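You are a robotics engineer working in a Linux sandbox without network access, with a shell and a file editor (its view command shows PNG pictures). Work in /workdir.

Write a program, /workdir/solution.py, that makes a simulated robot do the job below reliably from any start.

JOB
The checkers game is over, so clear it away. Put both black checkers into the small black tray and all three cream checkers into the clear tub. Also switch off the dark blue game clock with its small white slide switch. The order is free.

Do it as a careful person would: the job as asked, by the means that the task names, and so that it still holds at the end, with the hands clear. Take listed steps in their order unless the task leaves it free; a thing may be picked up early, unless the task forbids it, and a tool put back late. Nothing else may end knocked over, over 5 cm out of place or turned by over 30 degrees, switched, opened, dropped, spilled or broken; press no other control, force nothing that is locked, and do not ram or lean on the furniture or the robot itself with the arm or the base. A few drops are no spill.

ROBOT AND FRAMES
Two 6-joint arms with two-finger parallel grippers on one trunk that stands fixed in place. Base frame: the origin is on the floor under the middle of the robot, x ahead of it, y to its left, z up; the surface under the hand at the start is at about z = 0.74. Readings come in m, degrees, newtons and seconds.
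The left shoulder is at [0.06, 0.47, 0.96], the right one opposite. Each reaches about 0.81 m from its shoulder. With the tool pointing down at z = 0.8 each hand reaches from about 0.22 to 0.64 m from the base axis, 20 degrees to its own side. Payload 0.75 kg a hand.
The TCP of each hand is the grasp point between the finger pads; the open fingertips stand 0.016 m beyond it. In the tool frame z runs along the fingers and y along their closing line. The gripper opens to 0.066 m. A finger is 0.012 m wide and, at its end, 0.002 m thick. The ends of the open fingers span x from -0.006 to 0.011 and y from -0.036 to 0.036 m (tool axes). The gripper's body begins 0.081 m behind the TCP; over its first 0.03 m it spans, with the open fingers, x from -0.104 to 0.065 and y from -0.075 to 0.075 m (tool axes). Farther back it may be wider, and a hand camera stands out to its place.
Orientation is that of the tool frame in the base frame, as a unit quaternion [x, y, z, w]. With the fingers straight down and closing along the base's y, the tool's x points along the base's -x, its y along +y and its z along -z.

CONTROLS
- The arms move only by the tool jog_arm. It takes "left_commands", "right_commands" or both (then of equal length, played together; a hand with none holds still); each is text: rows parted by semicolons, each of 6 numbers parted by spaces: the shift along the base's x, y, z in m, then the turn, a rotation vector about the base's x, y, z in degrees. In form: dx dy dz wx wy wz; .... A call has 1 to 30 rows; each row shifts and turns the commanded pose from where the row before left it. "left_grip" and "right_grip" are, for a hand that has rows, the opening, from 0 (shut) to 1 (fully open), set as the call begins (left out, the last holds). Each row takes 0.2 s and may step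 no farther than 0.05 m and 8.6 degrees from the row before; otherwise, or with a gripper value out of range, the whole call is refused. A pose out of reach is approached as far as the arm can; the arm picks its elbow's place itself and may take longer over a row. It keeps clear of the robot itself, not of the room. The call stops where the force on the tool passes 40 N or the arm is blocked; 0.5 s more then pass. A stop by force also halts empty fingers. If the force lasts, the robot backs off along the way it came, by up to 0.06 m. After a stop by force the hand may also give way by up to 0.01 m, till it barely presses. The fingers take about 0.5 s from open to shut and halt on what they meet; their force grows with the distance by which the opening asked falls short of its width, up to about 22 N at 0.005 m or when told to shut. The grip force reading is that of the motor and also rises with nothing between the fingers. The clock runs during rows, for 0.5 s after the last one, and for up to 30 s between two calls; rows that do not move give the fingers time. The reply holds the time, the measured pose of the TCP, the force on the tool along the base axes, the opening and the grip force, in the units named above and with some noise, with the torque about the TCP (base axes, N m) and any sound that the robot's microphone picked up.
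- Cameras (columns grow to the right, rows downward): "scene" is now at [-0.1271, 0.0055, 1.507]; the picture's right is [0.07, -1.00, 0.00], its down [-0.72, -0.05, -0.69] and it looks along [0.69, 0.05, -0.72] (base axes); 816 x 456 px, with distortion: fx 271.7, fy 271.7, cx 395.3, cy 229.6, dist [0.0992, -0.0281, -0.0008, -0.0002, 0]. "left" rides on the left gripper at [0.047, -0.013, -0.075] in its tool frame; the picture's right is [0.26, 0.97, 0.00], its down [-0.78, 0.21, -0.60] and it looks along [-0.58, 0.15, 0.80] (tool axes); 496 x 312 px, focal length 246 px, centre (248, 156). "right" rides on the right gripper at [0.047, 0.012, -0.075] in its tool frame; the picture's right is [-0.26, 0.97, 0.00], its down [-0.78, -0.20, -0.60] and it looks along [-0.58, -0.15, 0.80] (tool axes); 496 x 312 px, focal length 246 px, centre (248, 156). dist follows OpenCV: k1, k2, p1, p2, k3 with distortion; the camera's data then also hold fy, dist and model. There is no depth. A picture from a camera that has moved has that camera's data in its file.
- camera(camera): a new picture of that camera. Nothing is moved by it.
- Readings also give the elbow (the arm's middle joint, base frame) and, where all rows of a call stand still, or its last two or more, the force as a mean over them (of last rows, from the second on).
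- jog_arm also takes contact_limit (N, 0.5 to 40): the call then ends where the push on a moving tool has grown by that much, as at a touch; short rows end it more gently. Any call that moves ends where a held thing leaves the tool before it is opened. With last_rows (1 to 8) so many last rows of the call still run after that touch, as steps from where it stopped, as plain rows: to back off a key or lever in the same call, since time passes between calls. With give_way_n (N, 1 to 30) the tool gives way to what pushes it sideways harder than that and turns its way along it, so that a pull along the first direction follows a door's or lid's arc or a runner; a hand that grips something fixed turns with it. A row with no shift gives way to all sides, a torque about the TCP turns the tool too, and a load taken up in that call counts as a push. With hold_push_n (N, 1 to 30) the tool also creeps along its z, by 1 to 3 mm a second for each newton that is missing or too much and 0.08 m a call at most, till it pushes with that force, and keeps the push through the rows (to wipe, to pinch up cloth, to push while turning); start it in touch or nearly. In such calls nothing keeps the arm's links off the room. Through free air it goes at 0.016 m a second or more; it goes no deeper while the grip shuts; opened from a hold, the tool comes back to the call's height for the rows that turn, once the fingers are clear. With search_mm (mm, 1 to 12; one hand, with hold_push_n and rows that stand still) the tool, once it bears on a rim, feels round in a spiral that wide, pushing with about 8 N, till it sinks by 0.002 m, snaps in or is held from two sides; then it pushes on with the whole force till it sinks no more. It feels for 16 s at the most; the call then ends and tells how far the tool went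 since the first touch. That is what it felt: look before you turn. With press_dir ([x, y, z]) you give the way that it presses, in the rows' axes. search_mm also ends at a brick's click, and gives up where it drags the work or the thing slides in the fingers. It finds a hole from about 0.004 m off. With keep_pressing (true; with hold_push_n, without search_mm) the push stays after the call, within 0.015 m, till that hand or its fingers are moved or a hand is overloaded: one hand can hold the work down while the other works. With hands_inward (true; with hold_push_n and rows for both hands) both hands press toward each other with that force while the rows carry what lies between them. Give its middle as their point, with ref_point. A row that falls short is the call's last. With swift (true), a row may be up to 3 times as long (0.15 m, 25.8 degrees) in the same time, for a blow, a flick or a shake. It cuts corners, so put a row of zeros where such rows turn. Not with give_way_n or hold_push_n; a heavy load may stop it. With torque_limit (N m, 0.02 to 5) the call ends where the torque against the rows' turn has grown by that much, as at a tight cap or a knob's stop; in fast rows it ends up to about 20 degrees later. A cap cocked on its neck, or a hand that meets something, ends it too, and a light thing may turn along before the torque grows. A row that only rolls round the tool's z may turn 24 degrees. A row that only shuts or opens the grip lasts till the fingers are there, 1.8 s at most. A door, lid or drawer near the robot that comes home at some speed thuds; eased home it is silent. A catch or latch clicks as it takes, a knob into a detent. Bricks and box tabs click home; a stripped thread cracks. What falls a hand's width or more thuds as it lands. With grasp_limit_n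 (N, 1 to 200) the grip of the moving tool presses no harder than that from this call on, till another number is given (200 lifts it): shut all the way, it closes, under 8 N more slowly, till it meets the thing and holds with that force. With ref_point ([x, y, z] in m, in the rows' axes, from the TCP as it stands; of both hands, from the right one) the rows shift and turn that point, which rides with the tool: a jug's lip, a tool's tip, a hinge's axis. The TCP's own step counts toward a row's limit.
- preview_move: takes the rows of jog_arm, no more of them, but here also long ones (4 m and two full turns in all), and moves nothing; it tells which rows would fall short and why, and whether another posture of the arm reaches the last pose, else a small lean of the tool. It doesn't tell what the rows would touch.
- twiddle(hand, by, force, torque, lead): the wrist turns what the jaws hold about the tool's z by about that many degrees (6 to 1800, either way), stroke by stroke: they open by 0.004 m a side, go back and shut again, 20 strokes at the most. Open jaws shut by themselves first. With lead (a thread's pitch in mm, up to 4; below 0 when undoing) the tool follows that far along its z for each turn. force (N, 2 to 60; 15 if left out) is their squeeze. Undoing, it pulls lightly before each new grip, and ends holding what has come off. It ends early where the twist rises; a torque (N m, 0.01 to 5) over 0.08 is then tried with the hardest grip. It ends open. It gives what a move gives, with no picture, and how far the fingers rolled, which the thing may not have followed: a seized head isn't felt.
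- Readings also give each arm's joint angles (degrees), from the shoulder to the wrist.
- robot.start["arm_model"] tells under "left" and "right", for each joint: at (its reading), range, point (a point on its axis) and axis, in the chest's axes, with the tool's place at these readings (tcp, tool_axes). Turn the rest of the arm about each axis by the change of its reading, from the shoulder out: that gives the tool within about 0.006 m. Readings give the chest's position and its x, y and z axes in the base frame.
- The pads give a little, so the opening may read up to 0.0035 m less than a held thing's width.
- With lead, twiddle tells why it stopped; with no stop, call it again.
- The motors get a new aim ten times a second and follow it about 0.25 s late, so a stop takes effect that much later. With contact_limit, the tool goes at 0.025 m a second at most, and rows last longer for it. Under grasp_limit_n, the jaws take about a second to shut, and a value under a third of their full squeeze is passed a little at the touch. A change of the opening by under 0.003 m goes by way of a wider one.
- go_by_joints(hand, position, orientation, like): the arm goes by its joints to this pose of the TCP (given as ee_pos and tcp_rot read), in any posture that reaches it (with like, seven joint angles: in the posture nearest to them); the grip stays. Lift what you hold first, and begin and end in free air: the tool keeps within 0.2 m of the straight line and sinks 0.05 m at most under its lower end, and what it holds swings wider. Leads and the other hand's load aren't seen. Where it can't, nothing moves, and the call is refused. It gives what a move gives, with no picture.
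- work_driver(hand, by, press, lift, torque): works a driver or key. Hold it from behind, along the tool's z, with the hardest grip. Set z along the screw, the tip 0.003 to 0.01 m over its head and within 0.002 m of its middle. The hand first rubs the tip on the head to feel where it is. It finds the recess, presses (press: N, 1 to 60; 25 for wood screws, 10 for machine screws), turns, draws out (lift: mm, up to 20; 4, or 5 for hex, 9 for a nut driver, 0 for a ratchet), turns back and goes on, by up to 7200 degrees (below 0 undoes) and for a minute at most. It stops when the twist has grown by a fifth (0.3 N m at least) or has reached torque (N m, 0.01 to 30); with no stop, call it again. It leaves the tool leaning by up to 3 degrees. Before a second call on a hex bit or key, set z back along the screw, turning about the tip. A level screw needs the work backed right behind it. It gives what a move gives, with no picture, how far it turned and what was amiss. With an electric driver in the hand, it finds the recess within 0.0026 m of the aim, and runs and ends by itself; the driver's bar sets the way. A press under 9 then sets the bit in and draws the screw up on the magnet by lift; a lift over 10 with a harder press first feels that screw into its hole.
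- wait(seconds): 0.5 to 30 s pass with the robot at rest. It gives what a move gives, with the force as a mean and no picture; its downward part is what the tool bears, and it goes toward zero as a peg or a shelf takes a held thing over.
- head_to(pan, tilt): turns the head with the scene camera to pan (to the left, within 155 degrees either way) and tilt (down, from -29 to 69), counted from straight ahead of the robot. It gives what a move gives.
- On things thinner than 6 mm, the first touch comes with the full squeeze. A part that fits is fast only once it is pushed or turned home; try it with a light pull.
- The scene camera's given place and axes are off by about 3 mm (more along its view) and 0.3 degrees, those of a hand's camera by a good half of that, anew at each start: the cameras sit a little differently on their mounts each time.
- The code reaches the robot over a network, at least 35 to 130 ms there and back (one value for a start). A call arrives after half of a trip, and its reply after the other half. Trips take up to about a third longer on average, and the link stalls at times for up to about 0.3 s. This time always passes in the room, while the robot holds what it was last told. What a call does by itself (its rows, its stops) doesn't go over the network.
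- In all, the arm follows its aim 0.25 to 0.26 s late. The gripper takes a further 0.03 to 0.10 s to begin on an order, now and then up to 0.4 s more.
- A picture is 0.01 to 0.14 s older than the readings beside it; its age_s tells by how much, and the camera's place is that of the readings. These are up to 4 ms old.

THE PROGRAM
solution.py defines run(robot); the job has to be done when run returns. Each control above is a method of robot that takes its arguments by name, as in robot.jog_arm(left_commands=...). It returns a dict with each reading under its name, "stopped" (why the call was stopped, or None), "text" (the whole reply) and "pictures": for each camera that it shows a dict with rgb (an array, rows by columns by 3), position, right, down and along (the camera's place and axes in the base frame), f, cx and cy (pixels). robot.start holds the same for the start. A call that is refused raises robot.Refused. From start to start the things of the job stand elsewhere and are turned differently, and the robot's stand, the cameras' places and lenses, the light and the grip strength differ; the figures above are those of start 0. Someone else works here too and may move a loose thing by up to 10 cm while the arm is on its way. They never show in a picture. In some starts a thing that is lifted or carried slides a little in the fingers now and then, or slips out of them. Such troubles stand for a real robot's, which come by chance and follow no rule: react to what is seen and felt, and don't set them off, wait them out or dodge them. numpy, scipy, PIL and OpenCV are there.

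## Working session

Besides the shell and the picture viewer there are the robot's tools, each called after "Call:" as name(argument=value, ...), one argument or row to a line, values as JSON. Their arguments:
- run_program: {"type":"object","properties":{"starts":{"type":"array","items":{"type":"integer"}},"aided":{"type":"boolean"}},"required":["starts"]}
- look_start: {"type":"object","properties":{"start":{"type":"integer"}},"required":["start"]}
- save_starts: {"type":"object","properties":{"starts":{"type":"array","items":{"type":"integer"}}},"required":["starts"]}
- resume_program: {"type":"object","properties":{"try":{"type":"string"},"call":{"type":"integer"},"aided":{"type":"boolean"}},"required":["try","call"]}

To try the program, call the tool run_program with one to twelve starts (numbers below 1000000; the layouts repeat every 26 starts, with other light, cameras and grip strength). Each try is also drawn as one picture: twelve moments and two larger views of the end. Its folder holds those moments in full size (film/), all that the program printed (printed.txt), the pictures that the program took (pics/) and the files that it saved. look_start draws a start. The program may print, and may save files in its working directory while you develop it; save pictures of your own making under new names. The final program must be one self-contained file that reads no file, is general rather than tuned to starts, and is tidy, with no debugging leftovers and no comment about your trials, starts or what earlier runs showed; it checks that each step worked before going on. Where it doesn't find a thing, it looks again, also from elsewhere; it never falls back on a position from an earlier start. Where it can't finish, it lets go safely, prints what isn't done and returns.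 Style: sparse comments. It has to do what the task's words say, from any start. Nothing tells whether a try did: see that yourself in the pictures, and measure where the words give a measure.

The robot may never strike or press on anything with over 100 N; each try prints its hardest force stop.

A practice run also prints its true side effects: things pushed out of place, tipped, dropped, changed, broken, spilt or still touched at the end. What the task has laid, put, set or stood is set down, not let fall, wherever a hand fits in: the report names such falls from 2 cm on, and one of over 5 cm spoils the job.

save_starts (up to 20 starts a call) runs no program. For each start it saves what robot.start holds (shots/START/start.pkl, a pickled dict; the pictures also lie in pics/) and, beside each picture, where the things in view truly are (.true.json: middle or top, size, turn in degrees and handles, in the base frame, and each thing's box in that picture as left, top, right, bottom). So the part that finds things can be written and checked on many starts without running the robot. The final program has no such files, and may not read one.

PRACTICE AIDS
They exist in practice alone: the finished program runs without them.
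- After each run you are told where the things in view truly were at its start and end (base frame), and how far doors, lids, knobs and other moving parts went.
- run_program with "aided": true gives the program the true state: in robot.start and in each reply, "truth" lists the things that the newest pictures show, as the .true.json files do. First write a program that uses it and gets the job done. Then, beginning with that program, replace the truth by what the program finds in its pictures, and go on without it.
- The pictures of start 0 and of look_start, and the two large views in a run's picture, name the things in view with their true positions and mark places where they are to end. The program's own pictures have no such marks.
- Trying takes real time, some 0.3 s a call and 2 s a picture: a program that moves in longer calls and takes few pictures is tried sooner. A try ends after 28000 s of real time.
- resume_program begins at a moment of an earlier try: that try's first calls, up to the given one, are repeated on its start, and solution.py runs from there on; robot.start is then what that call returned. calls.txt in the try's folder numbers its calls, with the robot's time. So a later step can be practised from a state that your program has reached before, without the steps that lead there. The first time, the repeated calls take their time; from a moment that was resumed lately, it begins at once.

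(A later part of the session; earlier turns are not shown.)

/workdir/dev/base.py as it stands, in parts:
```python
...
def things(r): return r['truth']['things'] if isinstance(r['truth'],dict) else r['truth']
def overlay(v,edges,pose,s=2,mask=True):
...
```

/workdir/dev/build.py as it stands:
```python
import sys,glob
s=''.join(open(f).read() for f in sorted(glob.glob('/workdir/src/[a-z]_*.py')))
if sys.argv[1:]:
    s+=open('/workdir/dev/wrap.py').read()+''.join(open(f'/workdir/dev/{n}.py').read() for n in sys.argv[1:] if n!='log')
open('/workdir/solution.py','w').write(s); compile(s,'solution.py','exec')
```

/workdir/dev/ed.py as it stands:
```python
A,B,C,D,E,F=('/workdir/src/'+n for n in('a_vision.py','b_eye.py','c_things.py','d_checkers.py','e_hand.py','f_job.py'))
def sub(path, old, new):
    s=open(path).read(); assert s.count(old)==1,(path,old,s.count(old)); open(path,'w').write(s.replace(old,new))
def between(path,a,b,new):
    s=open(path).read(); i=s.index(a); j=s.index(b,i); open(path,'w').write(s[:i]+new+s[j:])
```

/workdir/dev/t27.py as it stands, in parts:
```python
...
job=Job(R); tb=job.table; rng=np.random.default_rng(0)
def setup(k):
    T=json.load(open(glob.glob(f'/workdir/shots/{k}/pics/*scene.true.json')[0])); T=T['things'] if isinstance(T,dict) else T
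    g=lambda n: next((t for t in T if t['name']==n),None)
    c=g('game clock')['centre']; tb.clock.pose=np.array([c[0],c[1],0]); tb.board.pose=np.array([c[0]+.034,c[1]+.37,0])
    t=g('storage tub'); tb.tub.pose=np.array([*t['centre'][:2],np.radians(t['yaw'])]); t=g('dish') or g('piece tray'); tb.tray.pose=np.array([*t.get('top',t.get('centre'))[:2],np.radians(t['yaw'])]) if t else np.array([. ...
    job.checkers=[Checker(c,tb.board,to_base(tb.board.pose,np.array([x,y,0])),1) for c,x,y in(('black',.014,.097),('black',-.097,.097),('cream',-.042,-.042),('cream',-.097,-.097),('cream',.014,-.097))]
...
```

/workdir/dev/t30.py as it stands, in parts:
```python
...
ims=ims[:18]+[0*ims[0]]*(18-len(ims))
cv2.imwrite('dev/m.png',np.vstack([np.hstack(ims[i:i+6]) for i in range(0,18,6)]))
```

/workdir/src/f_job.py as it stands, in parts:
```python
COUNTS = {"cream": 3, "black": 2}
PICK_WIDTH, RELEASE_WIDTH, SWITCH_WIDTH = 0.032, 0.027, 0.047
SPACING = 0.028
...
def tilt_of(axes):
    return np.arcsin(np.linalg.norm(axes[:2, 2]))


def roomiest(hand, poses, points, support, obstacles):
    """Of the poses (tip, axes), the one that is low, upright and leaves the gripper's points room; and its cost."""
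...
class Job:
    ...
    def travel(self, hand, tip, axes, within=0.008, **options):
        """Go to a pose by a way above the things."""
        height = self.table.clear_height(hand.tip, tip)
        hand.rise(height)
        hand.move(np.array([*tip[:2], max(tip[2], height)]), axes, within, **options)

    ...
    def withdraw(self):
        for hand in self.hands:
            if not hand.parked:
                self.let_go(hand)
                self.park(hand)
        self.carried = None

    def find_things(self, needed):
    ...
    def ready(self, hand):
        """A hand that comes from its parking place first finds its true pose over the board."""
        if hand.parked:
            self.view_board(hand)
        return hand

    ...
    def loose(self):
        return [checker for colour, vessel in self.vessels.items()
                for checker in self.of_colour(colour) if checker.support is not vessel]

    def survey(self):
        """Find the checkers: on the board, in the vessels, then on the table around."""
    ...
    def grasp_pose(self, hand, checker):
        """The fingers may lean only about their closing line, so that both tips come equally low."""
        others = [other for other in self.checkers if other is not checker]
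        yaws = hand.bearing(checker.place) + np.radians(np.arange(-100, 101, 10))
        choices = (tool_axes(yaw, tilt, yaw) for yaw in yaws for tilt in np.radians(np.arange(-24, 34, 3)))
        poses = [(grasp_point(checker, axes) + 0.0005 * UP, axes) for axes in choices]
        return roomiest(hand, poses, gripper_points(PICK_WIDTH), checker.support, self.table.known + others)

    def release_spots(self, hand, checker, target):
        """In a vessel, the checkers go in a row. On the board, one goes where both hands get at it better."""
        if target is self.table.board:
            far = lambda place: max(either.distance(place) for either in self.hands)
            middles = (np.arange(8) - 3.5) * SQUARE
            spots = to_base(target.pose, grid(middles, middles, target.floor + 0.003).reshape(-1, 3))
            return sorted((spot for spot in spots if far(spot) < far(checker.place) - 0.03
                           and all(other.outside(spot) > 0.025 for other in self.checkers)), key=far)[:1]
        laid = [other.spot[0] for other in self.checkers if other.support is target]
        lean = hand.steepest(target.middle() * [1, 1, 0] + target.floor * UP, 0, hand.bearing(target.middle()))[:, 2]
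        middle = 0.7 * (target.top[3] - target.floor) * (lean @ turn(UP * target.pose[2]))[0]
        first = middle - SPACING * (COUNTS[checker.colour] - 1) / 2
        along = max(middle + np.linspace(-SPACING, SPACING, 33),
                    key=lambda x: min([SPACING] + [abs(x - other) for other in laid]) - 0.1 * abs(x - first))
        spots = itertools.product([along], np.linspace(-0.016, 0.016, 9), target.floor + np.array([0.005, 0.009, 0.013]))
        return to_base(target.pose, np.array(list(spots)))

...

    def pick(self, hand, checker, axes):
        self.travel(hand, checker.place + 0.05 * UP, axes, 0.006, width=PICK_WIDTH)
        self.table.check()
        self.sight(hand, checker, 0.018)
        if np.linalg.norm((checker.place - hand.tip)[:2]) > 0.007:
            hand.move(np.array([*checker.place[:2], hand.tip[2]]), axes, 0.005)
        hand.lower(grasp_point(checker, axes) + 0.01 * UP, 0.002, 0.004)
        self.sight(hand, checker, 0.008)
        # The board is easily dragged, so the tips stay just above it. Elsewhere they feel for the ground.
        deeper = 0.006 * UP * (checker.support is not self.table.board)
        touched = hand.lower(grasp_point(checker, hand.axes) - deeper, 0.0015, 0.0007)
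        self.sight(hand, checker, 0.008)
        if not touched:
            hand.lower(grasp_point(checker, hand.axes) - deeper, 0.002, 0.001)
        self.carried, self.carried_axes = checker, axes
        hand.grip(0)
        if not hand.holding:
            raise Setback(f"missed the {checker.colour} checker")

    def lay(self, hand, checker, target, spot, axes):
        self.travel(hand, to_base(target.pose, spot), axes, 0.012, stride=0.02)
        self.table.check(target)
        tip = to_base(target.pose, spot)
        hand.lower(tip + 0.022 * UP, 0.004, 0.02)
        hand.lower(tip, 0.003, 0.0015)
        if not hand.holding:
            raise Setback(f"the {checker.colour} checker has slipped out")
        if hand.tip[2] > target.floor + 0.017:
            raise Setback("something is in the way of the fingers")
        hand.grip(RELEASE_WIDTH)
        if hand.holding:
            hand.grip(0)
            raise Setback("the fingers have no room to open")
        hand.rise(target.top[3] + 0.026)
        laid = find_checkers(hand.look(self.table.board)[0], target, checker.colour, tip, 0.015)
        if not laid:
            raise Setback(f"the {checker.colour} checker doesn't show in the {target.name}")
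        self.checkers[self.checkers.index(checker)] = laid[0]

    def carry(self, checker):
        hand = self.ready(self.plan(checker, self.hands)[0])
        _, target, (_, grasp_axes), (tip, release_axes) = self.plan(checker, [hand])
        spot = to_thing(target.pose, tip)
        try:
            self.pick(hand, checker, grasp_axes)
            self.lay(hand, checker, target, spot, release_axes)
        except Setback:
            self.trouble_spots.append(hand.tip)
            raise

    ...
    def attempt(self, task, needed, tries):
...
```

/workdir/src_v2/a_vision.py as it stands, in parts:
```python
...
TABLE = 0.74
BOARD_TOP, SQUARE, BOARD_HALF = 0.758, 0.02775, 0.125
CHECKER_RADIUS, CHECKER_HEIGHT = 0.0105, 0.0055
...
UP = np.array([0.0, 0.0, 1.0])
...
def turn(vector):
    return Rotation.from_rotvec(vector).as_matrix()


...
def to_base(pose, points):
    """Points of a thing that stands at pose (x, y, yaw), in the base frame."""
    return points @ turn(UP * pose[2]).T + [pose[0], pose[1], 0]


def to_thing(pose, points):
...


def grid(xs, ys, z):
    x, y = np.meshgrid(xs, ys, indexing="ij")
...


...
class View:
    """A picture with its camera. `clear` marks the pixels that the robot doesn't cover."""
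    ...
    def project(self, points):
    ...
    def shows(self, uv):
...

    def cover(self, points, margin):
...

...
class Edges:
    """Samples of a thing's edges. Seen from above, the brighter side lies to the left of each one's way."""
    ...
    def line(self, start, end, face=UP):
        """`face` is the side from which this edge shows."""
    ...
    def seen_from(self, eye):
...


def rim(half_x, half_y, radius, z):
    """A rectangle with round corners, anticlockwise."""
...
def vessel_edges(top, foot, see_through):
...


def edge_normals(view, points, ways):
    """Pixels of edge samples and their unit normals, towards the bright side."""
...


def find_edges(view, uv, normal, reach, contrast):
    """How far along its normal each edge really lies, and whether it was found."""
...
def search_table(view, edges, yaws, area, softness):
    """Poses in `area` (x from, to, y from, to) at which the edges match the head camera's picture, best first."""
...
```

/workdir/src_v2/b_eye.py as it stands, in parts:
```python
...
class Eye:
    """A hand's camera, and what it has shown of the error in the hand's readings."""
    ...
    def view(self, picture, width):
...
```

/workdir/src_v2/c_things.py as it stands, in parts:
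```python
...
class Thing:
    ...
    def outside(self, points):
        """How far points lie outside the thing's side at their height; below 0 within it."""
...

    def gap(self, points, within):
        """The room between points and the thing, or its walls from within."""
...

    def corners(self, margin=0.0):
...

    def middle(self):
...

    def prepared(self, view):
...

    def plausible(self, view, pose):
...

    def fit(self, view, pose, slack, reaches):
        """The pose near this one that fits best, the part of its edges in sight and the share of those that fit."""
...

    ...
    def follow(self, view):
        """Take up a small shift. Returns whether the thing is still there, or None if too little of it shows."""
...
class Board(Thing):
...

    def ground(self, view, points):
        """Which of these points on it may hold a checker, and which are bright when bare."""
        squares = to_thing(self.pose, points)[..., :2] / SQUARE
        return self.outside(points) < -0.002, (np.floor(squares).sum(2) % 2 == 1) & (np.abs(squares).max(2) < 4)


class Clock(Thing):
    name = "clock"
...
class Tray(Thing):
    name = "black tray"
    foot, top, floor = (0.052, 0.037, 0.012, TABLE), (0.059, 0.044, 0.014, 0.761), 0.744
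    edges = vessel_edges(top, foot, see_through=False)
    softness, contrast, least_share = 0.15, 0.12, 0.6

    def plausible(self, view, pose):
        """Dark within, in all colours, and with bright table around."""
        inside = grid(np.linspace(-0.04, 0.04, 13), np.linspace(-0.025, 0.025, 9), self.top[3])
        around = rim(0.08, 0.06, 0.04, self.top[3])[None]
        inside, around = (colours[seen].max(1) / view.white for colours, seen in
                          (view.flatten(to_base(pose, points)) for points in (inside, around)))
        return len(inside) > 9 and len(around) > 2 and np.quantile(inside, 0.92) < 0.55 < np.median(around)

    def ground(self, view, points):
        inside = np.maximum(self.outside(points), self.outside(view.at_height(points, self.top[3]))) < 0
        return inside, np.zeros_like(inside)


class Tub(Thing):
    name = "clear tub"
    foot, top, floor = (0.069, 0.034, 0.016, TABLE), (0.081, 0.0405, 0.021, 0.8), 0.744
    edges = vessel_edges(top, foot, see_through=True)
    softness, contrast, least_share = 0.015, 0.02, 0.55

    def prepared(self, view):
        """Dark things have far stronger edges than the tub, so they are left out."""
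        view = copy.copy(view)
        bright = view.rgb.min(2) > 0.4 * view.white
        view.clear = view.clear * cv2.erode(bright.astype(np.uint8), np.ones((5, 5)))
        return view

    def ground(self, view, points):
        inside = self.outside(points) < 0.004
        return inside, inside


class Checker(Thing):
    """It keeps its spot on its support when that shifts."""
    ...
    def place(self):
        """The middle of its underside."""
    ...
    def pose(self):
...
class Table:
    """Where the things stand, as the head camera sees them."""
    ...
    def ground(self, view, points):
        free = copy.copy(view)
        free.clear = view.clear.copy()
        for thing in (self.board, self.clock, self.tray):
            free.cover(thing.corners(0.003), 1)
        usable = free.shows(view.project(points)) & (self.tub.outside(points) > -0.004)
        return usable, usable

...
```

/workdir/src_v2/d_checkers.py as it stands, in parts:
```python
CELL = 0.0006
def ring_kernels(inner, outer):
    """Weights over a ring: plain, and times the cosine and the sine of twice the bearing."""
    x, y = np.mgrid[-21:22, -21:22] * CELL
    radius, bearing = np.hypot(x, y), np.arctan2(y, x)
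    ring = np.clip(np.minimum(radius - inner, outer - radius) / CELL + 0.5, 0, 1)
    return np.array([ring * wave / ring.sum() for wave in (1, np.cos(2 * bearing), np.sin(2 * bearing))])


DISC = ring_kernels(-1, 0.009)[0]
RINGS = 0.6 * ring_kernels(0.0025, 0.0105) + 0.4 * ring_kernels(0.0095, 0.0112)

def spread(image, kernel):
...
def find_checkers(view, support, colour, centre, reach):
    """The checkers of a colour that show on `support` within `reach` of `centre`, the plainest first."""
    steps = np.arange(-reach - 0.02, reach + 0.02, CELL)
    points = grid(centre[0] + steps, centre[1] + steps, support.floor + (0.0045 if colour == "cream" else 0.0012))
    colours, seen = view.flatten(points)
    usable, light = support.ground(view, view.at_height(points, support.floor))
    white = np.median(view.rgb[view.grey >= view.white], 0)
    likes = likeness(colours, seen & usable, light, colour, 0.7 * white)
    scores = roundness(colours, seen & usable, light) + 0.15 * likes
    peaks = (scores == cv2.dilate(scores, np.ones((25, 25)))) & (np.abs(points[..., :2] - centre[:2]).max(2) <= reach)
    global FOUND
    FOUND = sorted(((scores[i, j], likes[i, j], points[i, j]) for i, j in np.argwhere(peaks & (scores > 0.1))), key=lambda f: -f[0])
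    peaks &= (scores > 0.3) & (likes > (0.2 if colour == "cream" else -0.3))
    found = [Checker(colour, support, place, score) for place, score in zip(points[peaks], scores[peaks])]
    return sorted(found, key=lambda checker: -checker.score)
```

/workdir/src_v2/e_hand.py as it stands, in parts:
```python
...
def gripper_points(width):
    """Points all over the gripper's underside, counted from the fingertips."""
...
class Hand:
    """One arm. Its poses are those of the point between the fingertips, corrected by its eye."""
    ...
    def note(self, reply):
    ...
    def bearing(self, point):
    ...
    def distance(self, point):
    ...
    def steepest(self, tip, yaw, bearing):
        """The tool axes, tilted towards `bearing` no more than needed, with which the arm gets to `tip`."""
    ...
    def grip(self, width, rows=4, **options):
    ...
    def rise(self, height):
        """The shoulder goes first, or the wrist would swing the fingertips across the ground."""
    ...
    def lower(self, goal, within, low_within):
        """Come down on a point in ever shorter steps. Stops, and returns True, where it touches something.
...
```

```bash
cd /workdir && cat > dev/t31.py <<'E'
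from rl import *
import sys
def truth(k):
    T=json.load(open(f'/workdir/shots/{k}/pics/000_scene.true.json')); return T['things'] if isinstance(T,dict) else T
STARTS=sorted(int(d.split('/')[-1]) for d in glob.glob('/workdir/shots/*'))
LAY={}
for k in STARTS:
    for t in truth(k): LAY.setdefault(k%26,{})[t['name']]=t
def poses(k):
    g=LAY[k%26]; c=g['game clock']['centre']; t=g['storage tub']; d=g.get('dish') or g.get('piece tray')
    return [np.array([c[0]+.034,c[1]+.37,0]),np.array([c[0],c[1],0]),np.array([*d.get('top',d.get('centre'))[:2],np.radians(d['yaw'])]) if d else None,np.array([*t['centre'][:2],np.radians(t['yaw'])])]
def start_view(k):
    class R: start=pickle.load(open(f'/workdir/shots/{k}/start.pkl','rb'))
    v=View(R.start['pictures']['scene'])
    for side in('left','right'):
        h=Hand.__new__(Hand); h.side=side; h.shoulder=np.add(R.start['chest position'],R.start['arm_model'][side]['point'][1]); h.note(R.start); h.eye=Eye(R.start['pictures'][side],h.read_position,h.read_axes); h.cover(v)
    return v
if __name__=='__main__':
  V={k:start_view(k) for k in STARTS}
  for blur,con in((0,.02),(0,.012),(.8,.012),(.8,.008),(1.2,.008),(1.2,.005)):
    rng=np.random.default_rng(0); T=[];Fa=[];E=[]
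    for k,v in V.items():
        v=copy.copy(v)
        if blur: v.grey=cv2.GaussianBlur(v.grey,(0,0),blur)
        t=Tub(); t.contrast=con; t.least_share=0; p=poses(k)[3]; t.pose=p.copy(); t.follow(v)
        if t.last[0]<.6: continue
        T.append(t.last[1]); E.append(np.linalg.norm(t.last[2][:2]))
        for _ in range(3):
            a=rng.uniform(0,6.3); t.pose=p+np.r_[rng.uniform(.025,.06)*np.array([np.cos(a),np.sin(a)]),rng.normal(0,.1)]; t.follow(v)
            if t.last[0]>.25: Fa.append(t.last[1])
    print(blur,con,len(T),'true',np.round(np.quantile(T,[0,.03,.1,.5]),2).tolist(),'false',np.round(np.quantile(Fa,[.5,.9,.97,1]),2).tolist(),'err',np.quantile(E,[.5,.9,1])*1000)
E
time python dev/t31.py
```

```text
0 0.02 86 true [0.48, 0.58, 0.67, 0.84] false [0.12, 0.32, 0.43, 0.6] err [ 5.   8.  11.6]
0 0.012 86 true [0.54, 0.63, 0.72, 0.86] false [0.16, 0.35, 0.46, 0.61] err [ 5.1  8.  11.6]
0.8 0.012 86 true [0.48, 0.55, 0.65, 0.84] false [0.14, 0.33, 0.44, 0.61] err [ 5.1  8.4 11.5]
0.8 0.008 86 true [0.49, 0.58, 0.67, 0.86] false [0.19, 0.35, 0.48, 0.61] err [ 5.   8.4 11.5]
1.2 0.008 86 true [0.51, 0.53, 0.63, 0.79] false [0.18, 0.35, 0.43, 0.61] err [ 5.4  8.3 11.1]
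1.2 0.005 86 true [0.52, 0.55, 0.64, 0.81] false [0.23, 0.38, 0.47, 0.61] err [ 5.4  8.2 11.1]
real	1m31.464s
user	1m29.302s
sys	0m0.615s
```

```bash
cd /workdir && cat > dev/t32.py <<'E'
from t31 import *
res=[]
for k in STARTS:
    v=start_view(k); t=Tub(); t.contrast=.012; t.least_share=0; t.pose=poses(k)[3]; t.follow(v); res.append((t.last[1],k,v,t))
ims=[]
for sh,k,v,t in sorted(res,key=lambda r:r[0])[:10]:
    v=t.prepared(v); u=v.project(t.middle()).round().astype(int); s=5
    P,W=t.edges.seen_from(to_thing(t.pose,v.position)); P=to_base(t.pose,P); W=W@turn(UP*t.pose[2]).T
    uv,n=edge_normals(v,P,W); off,f=find_edges(v,uv,n,2,.012)
    g=v.rgb.mean(2); m=np.median(g[u[1]-10:u[1]+10,u[0]-10:u[0]+10]); i=cv2.cvtColor(cv2.resize(np.clip((g/m-1)*500+128,0,255).astype('uint8'),None,fx=s,fy=s,interpolation=cv2.INTER_CUBIC),cv2.COLOR_GRAY2BGR)
    for q,o,ff,sw in zip(uv,off,f,v.shows(uv)):
        if sw: cv2.circle(i,tuple(np.rint((q+.5)*s-.5).astype(int).tolist()),1,(0,255,0) if ff and abs(o)<1 else (0,0,255),-1)
    im=i[s*(u[1]-32):s*(u[1]+40),s*(u[0]-30):s*(u[0]+30)].copy(); cv2.putText(im,'%s %.2f'%(k,sh),(3,15),0,.5,(255,0,0),1); ims.append(im)
cv2.imwrite('dev/m.png',np.vstack([np.hstack(ims[i:i+5]) for i in range(0,10,5)]))
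E
python dev/t32.py
```

```text
(no output)
```

View /workdir/dev/m.png

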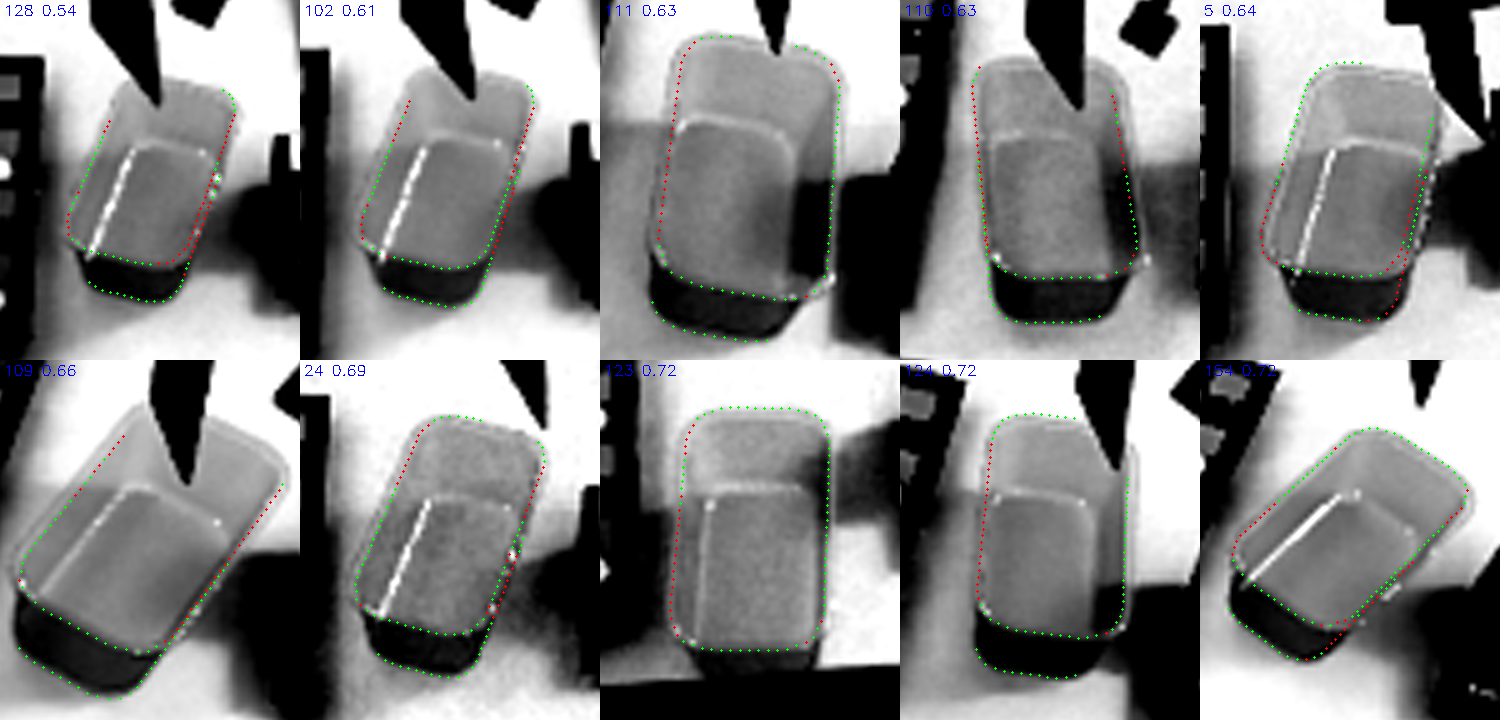

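```bash
cd /workdir && cat > dev/t33.py <<'E'
from t31 import *
def edges_of(p):
    e=Edges(.005); out=rim(p[0],p[1],p[2],.8); inn=rim(p[3],p[4],p[5],p[9]); foot=rim(p[6],p[7],p[8],TABLE)
    for k in range(len(out)):
        o=np.cross(inn[k]-inn[k-1],inn[k]-foot[k]); e.line(out[k],out[k-1],-o); e.line(foot[k],foot[k-1],o); e.line(inn[k-1],inn[k],o)
    return e
D=[]
for k in STARTS:
    v=start_view(k); t=Tub(); t.contrast=.012; t.least_share=0; t.pose=poses(k)[3]; t.follow(v); D.append((t.prepared(v),t.pose,poses(k)[3]))
def ev(p):
    t=Tub(); t.contrast=.012; t.edges=edges_of(p); R=[t.fit(v,q,.004,[2,2]) for v,q,_ in D]
    return np.array([r[2] for r in R]),np.array([r[0]-d[2] for r,d in zip(R,D)])
p=np.array([.081,.0405,.021,.081,.0405,.021,.069,.034,.016,.8]); f=lambda s: s.mean()+np.quantile(s,.08)
best=f(ev(p)[0])
for st in(.004,.002,.001):
  for _ in range(2):
    for i in range(9):
        for d in(st,-st):
            q=p.copy(); q[i]+=d; s=f(ev(q)[0])
            if s>best: best,p=s,q; break
  s,e=ev(p); print(p*1000,np.round(np.quantile(s,[0,.03,.1,.5]),2).tolist(),e.mean(0)*1000,e.std(0)*1000,flush=True)
s,e=ev(np.array([.081,.0405,.021,.081,.0405,.021,.069,.034,.016,.8])); print(e.mean(0)*1000,e.std(0)*1000)
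E
time python dev/t33.py
```

```text
[ 81.   40.5  17.   81.   40.5  17.   69.   34.   16.  800. ] [0.54, 0.65, 0.72, 0.89] [0.5 1.3 0.3] [3.9 3.2 4.9]
[ 79.   40.5  17.   81.   40.5  17.   69.   34.   16.  800. ] [0.54, 0.65, 0.73, 0.88] [0.7 1.3 0.3] [3.9 3.3 4.9]
[ 80.   40.5  18.   81.   40.5  16.   69.   34.   17.  800. ] [0.55, 0.67, 0.73, 0.89] [0.7 1.3 0.3] [3.9 3.2 4.9]
[ 0.4  1.3 -0. ] [3.9 3.2 4.8]
real	0m27.756s
user	0m26.980s
sys	0m0.473s
```

```bash
cd /workdir && sed -i 's/^p=np.array(\[.081,.0405,.021,.081,.0405,.021,.069,.034,.016,.8\]); f=/p=np.array([.086,.0455,.022,.081,.0405,.017,.069,.034,.016,.8]); f=/' dev/t33.py && python dev/t33.py; python - <<'E'
import json,glob
T=json.load(open('/workdir/shots/5/pics/000_scene.true.json')); T=T['things'] if isinstance(T,dict) else T
print([t for t in T if 'tub' in t['name'] or 'tray' in t['name']])
E
```

```text
[ 82.   41.5  18.   81.   40.5  17.   69.   34.   16.  800. ] [0.58, 0.64, 0.71, 0.83] [0.4 1.6 0.5] [3.9 3.3 4.7]
[ 80.   41.5  18.   81.   40.5  17.   69.   34.   16.  800. ] [0.56, 0.65, 0.71, 0.84] [0.7 1.6 0.5] [3.9 3.3 4.8]
[ 80.   40.5  18.   82.   41.5  16.   71.   34.   17.  800. ] [0.52, 0.66, 0.73, 0.9] [1.5 1.2 0.5] [4.  3.3 4.6]
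[ 0.4  1.3 -0. ] [3.9 3.2 4.8]
[{'name': 'storage tub', 'centre': [0.467, -0.007, 0.77], 'size': [0.162, 0.09, 0.061], 'yaw': -15.0, 'tilt': 0, 'foot_top_z': [0.74, 0.801], 'box': [355, 205, 393, 257]}]
```

```bash
cd /workdir && cat > dev/t34.py <<'E'
from t31 import *
from multiprocessing import Pool
def one(k):
    v=start_view(k); tb=Table(None,[]); out=[]
    for t,p in zip(tb.things,poses(k)):
        if p is None: out.append(None); continue
        if t is tb.tub: t.contrast=.012; t.edges=vessel_edges((.081,.0405,.018,.8),t.foot,True)
        w=t.prepared(v); M=search_table(w,t.edges,t.yaws,tb.area,t.softness); R=[]
        for m in itertools.islice((m for m in M if t.plausible(w,m)),12):
            q,i,s=t.fit(w,m,.01,[2,2,2]); dy=(q[2]-p[2]+np.pi/4)%(np.pi/2)-np.pi/4
            R.append((np.linalg.norm((q-p)[:2]),i,s,dy))
        t.pose=p; t.follow(v); out.append((np.array(R),t.last[:2])); v.cover(t.corners(),1)
    return k,out
if __name__=='__main__':
    res=Pool(2).map(one,STARTS); pickle.dump(res,open('dev/t34.pkl','wb'))
E
time python dev/t34.py; python - <<'E'
import pickle,numpy as np
res=pickle.load(open('/workdir/dev/t34.pkl','rb'))
for j,n in enumerate(['board','clock','tray','tub']):
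    T=[];F=[];first=0;miss=[];N=0
    for k,o in res:
        if o[j] is None: continue
        R,(i,s)=o[j]
        if len(R)==0: miss.append((k,round(i,2))); continue
        ok=R[:,0]<.016
        if ok.any(): T.append((R[ok,2].max(),(R[ok,1]*R[ok,2]).max())); first+=ok[0]
        else: miss.append((k,round(float(i),2)))
        bad=(R[:,0]>.025)&(R[:,1]*R[:,2]>.3)
        if bad.any(): m=R[bad][np.argmax(R[bad,2])]; F.append((round(m[2],2),round(m[1],2),round(m[0],3),k))
    print(n,len(T),'first',first,'true',np.quantile(T,[0,.05,.5],axis=0).round(2).T.tolist(),'miss',miss,'false',[tuple(map(float,f)) for f in sorted(F)[-5:]])
E
```

```text
board 86 first 86 true [[0.9, 0.94, 0.97], [0.87, 0.93, 0.97]] miss [] false [(0.79, 0.99, 0.025, 4.0), (0.79, 1.0, 0.032, 11.0), (0.8, 0.98, 0.029, 143.0), (0.82, 0.9, 0.029, 14.0), (0.82, 0.91, 0.028, 108.0)]
clock 86 first 86 true [[0.82, 0.89, 0.91], [0.82, 0.89, 0.91]] miss [] false [(0.55, 1.0, 0.035, 150.0), (0.55, 1.0, 0.036, 13.0), (0.55, 1.0, 0.038, 11.0), (0.56, 1.0, 0.031, 117.0), (0.56, 1.0, 0.038, 124.0)]
tray 86 first 86 true [[0.64, 0.78, 1.0], [0.64, 0.78, 1.0]] miss [] false [(0.45, 1.0, 0.026, 132.0), (0.45, 1.0, 0.032, 154.0), (0.46, 1.0, 0.025, 111.0), (0.53, 1.0, 0.027, 19.0), (0.59, 0.75, 0.026, 3.0)]
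tub 86 first 85 true [[0.63, 0.73, 0.89], [0.52, 0.6, 0.79]] miss [] false [(0.89, 0.37, 0.297, 128.0), (0.89, 0.37, 0.302, 111.0), (0.9, 0.38, 0.28, 15.0), (0.91, 0.36, 0.283, 119.0), (0.91, 0.37, 0.298, 126.0)]
real	7m30.802s
user	13m55.290s
sys	0m13.390s
```

```bash
cd /workdir && python - <<'E'
import sys; sys.path.insert(0,'dev')
from ed import *
sub(C,"(0.081, 0.0405, 0.021, 0.8)","(0.081, 0.0405, 0.018, 0.8)")
sub(C,"0.015, 0.02, 0.55","0.015, 0.012, 0.5")
from t31 import *
res=pickle.load(open('/workdir/dev/t34.pkl','rb'))
ims=[]
for sh,k in sorted((o[2][0][0,2],k) for k,o in res)[:6]:
    v=start_view(k); t=Tray(); t.least_share=0; t.pose=poses(k)[2]; t.follow(v); u=v.project(t.middle()).round().astype(int); s=4
    im=overlay(v,t.edges,t.pose,s); im=cv2.copyMakeBorder(im,200,200,200,200,0)[200+s*(u[1]-30):200+s*(u[1]+30),200+s*(u[0]-32):200+s*(u[0]+32)].copy(); cv2.putText(im,'%s %.2f'%(k,sh),(3,15),0,.5,(255,0,0),1); ims.append(im)
cv2.imwrite('dev/m.png',np.hstack(ims))
E
```

```text
(no output)
```

View /workdir/dev/m.png

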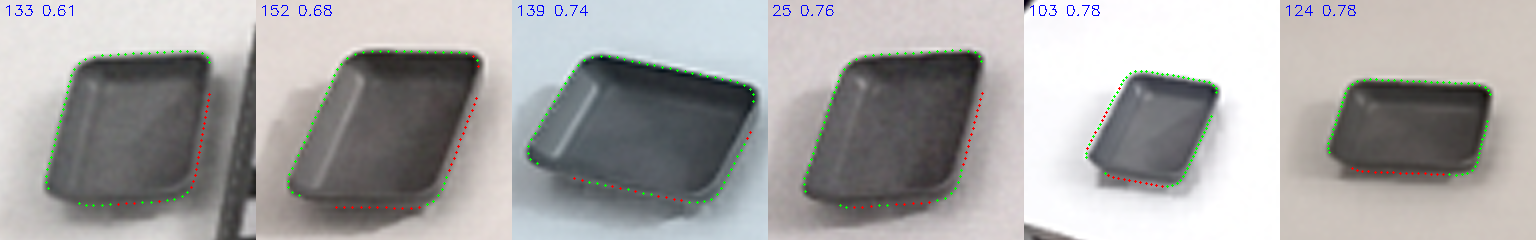

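```bash
cd /workdir && cat > dev/t35.py <<'E'
from t31 import *
D=[]
for k in STARTS:
    v=start_view(k); t=Tray(); t.least_share=0; t.pose=poses(k)[2]; t.follow(v); D.append((v,t.pose,poses(k)[2]))
def ev(p,con):
    t=Tray(); t.contrast=con; t.edges=vessel_edges((*p[:3],.761),p[3:],False); R=[t.fit(v,q,.004,[2,2]) for v,q,_ in D]
    return np.array([r[2] for r in R]),np.array([r[0]-d[2] for r,d in zip(R,D)])
for con in(.12,.08):
  p=np.array([.059,.044,.014,.052,.037,.012,.74]); f=lambda s: s.mean()+np.quantile(s,.04)
  best=f(ev(p,con)[0])
  for st in(.003,.0015):
    for _ in range(2):
      for i in range(6):
        for d in(st,-st):
            q=p.copy(); q[i]+=d; s=f(ev(q,con)[0])
            if s>best: best,p=s,q; break
  s,e=ev(p,con); print(con,p*1000,np.round(np.quantile(s,[0,.03,.1,.5]),2).tolist(),e.mean(0)*1000,e.std(0)*1000,flush=True)
s,e=ev(np.array([.059,.044,.014,.052,.037,.012,.74]),.12); print(e.mean(0)*1000,e.std(0)*1000)
E
python dev/t35.py
```

```text
0.12 [ 59.   44.   11.   50.5  34.   13.5 740. ] [0.65, 0.82, 0.87, 0.99] [ 1.1  1.7 -0.9] [4.2 4.1 2.4]
0.08 [ 59.   44.   11.   50.5  35.5  15.  740. ] [0.73, 0.84, 0.91, 0.99] [ 1.1  1.8 -0.8] [4.2 4.1 2.3]
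[ 1.5  2.1 -0.9] [4.1 4.1 2.4]
```

```bash
cd /workdir && python - <<'E'
import sys; sys.path.insert(0,'dev')
from ed import *
sub(C,"(0.052, 0.037, 0.012, TABLE), (0.059, 0.044, 0.014, 0.761), 0.744","(0.0505, 0.035, 0.015, TABLE), (0.059, 0.044, 0.012, 0.761), 0.744")
sub(C,"0.15, 0.12, 0.6\n","0.15, 0.08, 0.65\n")
E
cat > dev/t36.py <<'E'
from t27 import *
setup(25)
P=np.r_[gripper_points(RELEASE_WIDTH), rim(*3 * [CHECKER_RADIUS], 0.002)]
for pose in((.47,-.007,0),(.497,-.007,0),(.487,-.05,0),(.53,-.03,0),(.56,0,0),(.6,0,0)):
    tb.tub.pose=np.array(pose); out=[]
    for offs in([0],[0,.5,1]):
      for hs in([.005,.009,.013,.017],[.028,.04]):
        row=[]
        for along in(-.02,.01,.04):
            best=(None,np.inf)
            for h in job.hands:
                poses=[]
                for tip in to_base(tb.tub.pose,np.array(list(itertools.product([along],np.linspace(-.016,.016,5),.744+np.array(hs))))):
                    for o in offs:
                        A=h.steepest(tip,h.bearing(tip),h.bearing(tip)*(1-o)); poses+=[(tip,A@turn(UP*s)) for s in np.radians(np.arange(-98,99,14))]
                r=roomiest(h,poses,P,tb.tub,[tb.tub]); best=min(best,r,key=lambda b:b[1])
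            row.append('   --    ' if best[0] is None else 't%2.0f/%2.0f h%2.0f'%(np.degrees(tilt_of(best[0][1])),1000*tb.tub.gap(best[0][0]+P@best[0][1].T,True).min(),1000*(best[0][0][2]-.744)))
        out.append(' '.join(row))
    print(pose[:2],' | '.join(out))
E
python dev/t36.py
```

```text
(0.47, -0.007) t 9/10 h 5 t14/ 9 h 5 t19/ 8 h13 | t 7/21 h28 t12/19 h28 t18/16 h28 | t 9/10 h 5 t14/ 9 h 5 t19/ 7 h 9 | t 7/21 h28 t12/19 h28 t18/16 h28
(0.497, -0.007) t13/ 9 h 5 t19/ 8 h13 t25/ 4 h17 | t12/19 h28 t17/17 h28 t25/13 h28 | t13/ 9 h 5 t19/ 7 h 9 t25/ 4 h13 | t12/19 h28 t17/17 h28 t25/13 h28
(0.487, -0.05) t 1/11 h 5 t 7/10 h 5 t14/ 8 h 5 | t 2/19 h28 t 7/19 h28 t13/14 h28 | t 1/11 h 5 t 8/10 h 5 t14/ 8 h 5 | t 2/19 h28 t 7/19 h28 t14/16 h28
(0.53, -0.03) t15/ 8 h 5 t21/ 6 h13 t26/ 1 h17 | t13/17 h28 t19/16 h28 t27/11 h28 | t15/ 8 h 5 t23/ 5 h 5 t28/ 3 h17 | t13/17 h28 t19/16 h28 t28/11 h28
(0.56, 0) t25/ 1 h17    --        --     | t27/ 7 h28 t33/12 h40 t37/ 4 h40 | t25/ 1 h17    --        --     | t27/ 7 h28 t33/12 h40 t37/ 4 h40
(0.6, 0)    --        --        --     | t34/ 8 h40 t38/-0 h40    --     |    --        --        --     | t34/ 8 h40 t38/-0 h40    --    
```

```bash
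cd /workdir && python - <<'E'
import sys; sys.path.insert(0,'dev')
from ed import *
between(F,'''    def release_spots(''','''    def pick(''','''    def vessel_spots(self, hand, checker, deep):
        """The checkers go in a row, set off to where the leaning fingers have room."""
        vessel = self.vessels[checker.colour]
        floor = np.array([*vessel.pose[:2], vessel.floor])
        lean = hand.steepest(floor, 0, hand.bearing(floor))[:, 2] @ turn(UP * vessel.pose[2])
        middle = 0.7 * (vessel.top[3] - vessel.floor) * lean[0]
        first = middle - SPACING * (COUNTS[checker.colour] - 1) / 2
        laid = [other.spot[0] for other in self.checkers if other.support is vessel]
        free = max(middle + np.linspace(-SPACING, SPACING, 29),
                   key=lambda x: min([SPACING] + [abs(x - other) for other in laid]) - 0.1 * abs(x - first))
        row, heights = ([free], [0.005, 0.009, 0.013, 0.017]) if deep else ([free, -0.02, 0, 0.02], [0.028, 0.04])
        spots = itertools.product(row, np.linspace(-0.016, 0.016, 9), vessel.floor + np.array(heights))
        return to_base(vessel.pose, np.array(list(spots)))

    def relay_spots(self, checker):
        """A free square at which both hands get better than at the checker's place."""
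        far = lambda place: max(hand.distance(place) for hand in self.hands)
        middles = (np.arange(8) - 3.5) * SQUARE
        spots = to_base(self.table.board.pose, grid(middles, middles, BOARD_TOP + 0.003).reshape(-1, 3))
        return sorted((spot for spot in spots if far(spot) < far(checker.place) - 0.03
                       and all(other.outside(spot) > 0.025 for other in self.checkers)), key=far)[:1]

    def release_pose(self, hand, target, spots):
        poses = []
        for tip in spots:
            axes = hand.steepest(tip, hand.bearing(tip), hand.bearing(tip))
            poses += [(tip, axes @ turn(UP * swing)) for swing in np.radians(np.arange(-98, 99, 7))]
        points = np.r_[gripper_points(RELEASE_WIDTH), rim(*3 * [CHECKER_RADIUS], 0.002)]
        return roomiest(hand, poses, points, target, self.table.known)

    def plan(self, checker, hands):
        """The best hand for a checker, where it takes it, its grasp and its release; None if there is no way.

        First choice is the floor of its vessel, then a square for the other hand, then as deep as a hand fits in.
        """
        vessel, board = self.vessels[checker.colour], self.table.board
        grasps = [self.grasp_pose(hand, checker) for hand in hands]
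        for target, deep in ((vessel, True), (board, True), (vessel, False)):
            best, least_cost = None, np.inf
            for hand, (grasp, grasp_cost) in zip(hands, grasps):
                if grasp:
                    spots = self.relay_spots(checker) if target is board else self.vessel_spots(hand, checker, deep)
                    release, release_cost = self.release_pose(hand, target, spots)
                    if (cost := grasp_cost + release_cost + 0.2 * hand.parked) < least_cost:
                        best, least_cost = (hand, target, grasp, release), cost
            if best:
                return best
        return None

''')
sub(F,"if hand.tip[2] > target.floor + 0.017:","if hand.tip[2] > max(target.floor + 0.017, tip[2] + 0.004):")
between(F,'''    def carry(''','''        spot = to_thing(target.pose, tip)''','''    def carry(self, checker):
        plan = self.plan(checker, self.hands)
        if plan and plan[0].parked:
            plan = self.plan(checker, [self.ready(plan[0])])
        if not plan:
            print(f"No hand gets at a {checker.colour} checker.")
            return
        hand, target, (_, grasp_axes), (tip, release_axes) = plan
''')
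between(C,'''    def ground(self, view, points):
        free = copy''','''        usable = free.shows''','''    def ground(self, view, points):
        free = copy.copy(view)
        free.clear = view.clear.copy()
        for thing in self.known:
            if thing is not self.tub:
                free.cover(thing.corners(0.003), 1)
''')
sub(D,'''    x, y = np.mgrid[-21:22, -21:22] * CELL
''','''    half = int(outer / CELL) + 2
''') if False else None
sub(D,'''    global FOUND
    FOUND = sorted(((scores[i, j], likes[i, j], points[i, j]) for i, j in np.argwhere(peaks & (scores > 0.1))), key=lambda f: -f[0])
''','''    global FOUND
    FOUND = sorted(((scores[i, j], likes[i, j], points[i, j]) for i, j in np.argwhere(peaks & (scores > 0.1))), key=lambda f: -f[0])
    bright_around = spread((seen & usable & light) * np.sign(colours.min(2) - 0.25 * view.white), SURROUND)
    peaks &= bright_around > -0.05
''')
sub(D,"np.mgrid[-21:22, -21:22]","np.mgrid[-33:34, -33:34]")
sub(D,'''DISC = ring_kernels(-1, 0.009)[0]
''','''DISC, SURROUND = ring_kernels(-1, 0.009)[0], ring_kernels(0.014, 0.019)[0]
''')
E
python dev/t27.py 2 7 22 25
```

```text
 2 [482.   7.  -5.] l p 0/47 r 0/16 h5 | l p 0/58 r 9/10 h5 | l p 0/48 r14/ 7 h5 | l p 0/31 r20/ 7 h13
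 7 [420. -61.   3.] l p 3/155 r 0/14 h5 | l p 0/58 r15/ 6 h5 | r p 9/30 r 0/12 h5 | r p27/ 4 r 0/11 h5
22 [487. -50.  -3.] l p 3/122 r 0/17 h5 | l p 0/58 r23/ 5 h17 | r p15/17 r 8/11 h5 | lRELAY p21/55 r 0/ 3 h3
25 [497.  -7. 179.] l p 0/141 r 0/17 h5 | l p 0/58 r25/ 2 h17 | l p 0/58 r21/ 9 h17 | l p 0/46 r15/ 6 h5
```

```bash
cd /workdir && cat > dev/scatter.py <<'E'
def experiment(robot):
    job = Job(robot); tb = job.table; job.withdraw(); job.find_things(tb.things); job.survey()
    rng = np.random.default_rng(int(abs(robot.start['left_ee_pos'][0]) * 1e4)); done = []
    for checker in job.loose():
        try:
            hand = job.ready(job.hands[0]); (_, axes), _ = job.grasp_pose(hand, checker); job.pick(hand, checker, axes)
            while True:
                a = rng.uniform(0, 6.3); spot = checker.place + rng.uniform(.04, .1) * np.array([np.cos(a), np.sin(a), 0])
                if tb.board.outside(spot) > 0: spot[2] = TABLE
                if abs(tb.board.outside(spot)) > .016 and spot[0] > .29 and all(t.outside(spot + .05 * UP * (t is tb.tub)) > .014 for t in tb.things[1:]) and all(np.linalg.norm(spot - p) > .03 for p in done + [c.place for c in job.checkers]): break
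            done.append(spot); support = tb.board if spot[2] > .75 else tb
            c = Checker(checker.colour, support, spot, 1)
            pose = job.grasp_pose(hand, c)[0] or (0, axes)
            job.travel(hand, spot, pose[1]); hand.lower(spot + .008 * UP, .004, .002); hand.grip(RELEASE_WIDTH); hand.rise(.82)
            job.checkers[job.checkers.index(checker)] = c
        except Setback as e: print('scatter', e); hand.grip(RELEASE_WIDTH)
    job.carried = None; job.withdraw(); print('SCATTERED', len(_LOG), [(p - tb.board.middle())[:2].round(3).tolist() for p in done])
    print(job.attempt(job.clear_checkers, [tb.board, tb.tray, tb.tub], 12)); job.withdraw()
E
python dev/build.py verbose scatter
```

```text
(no output)
```

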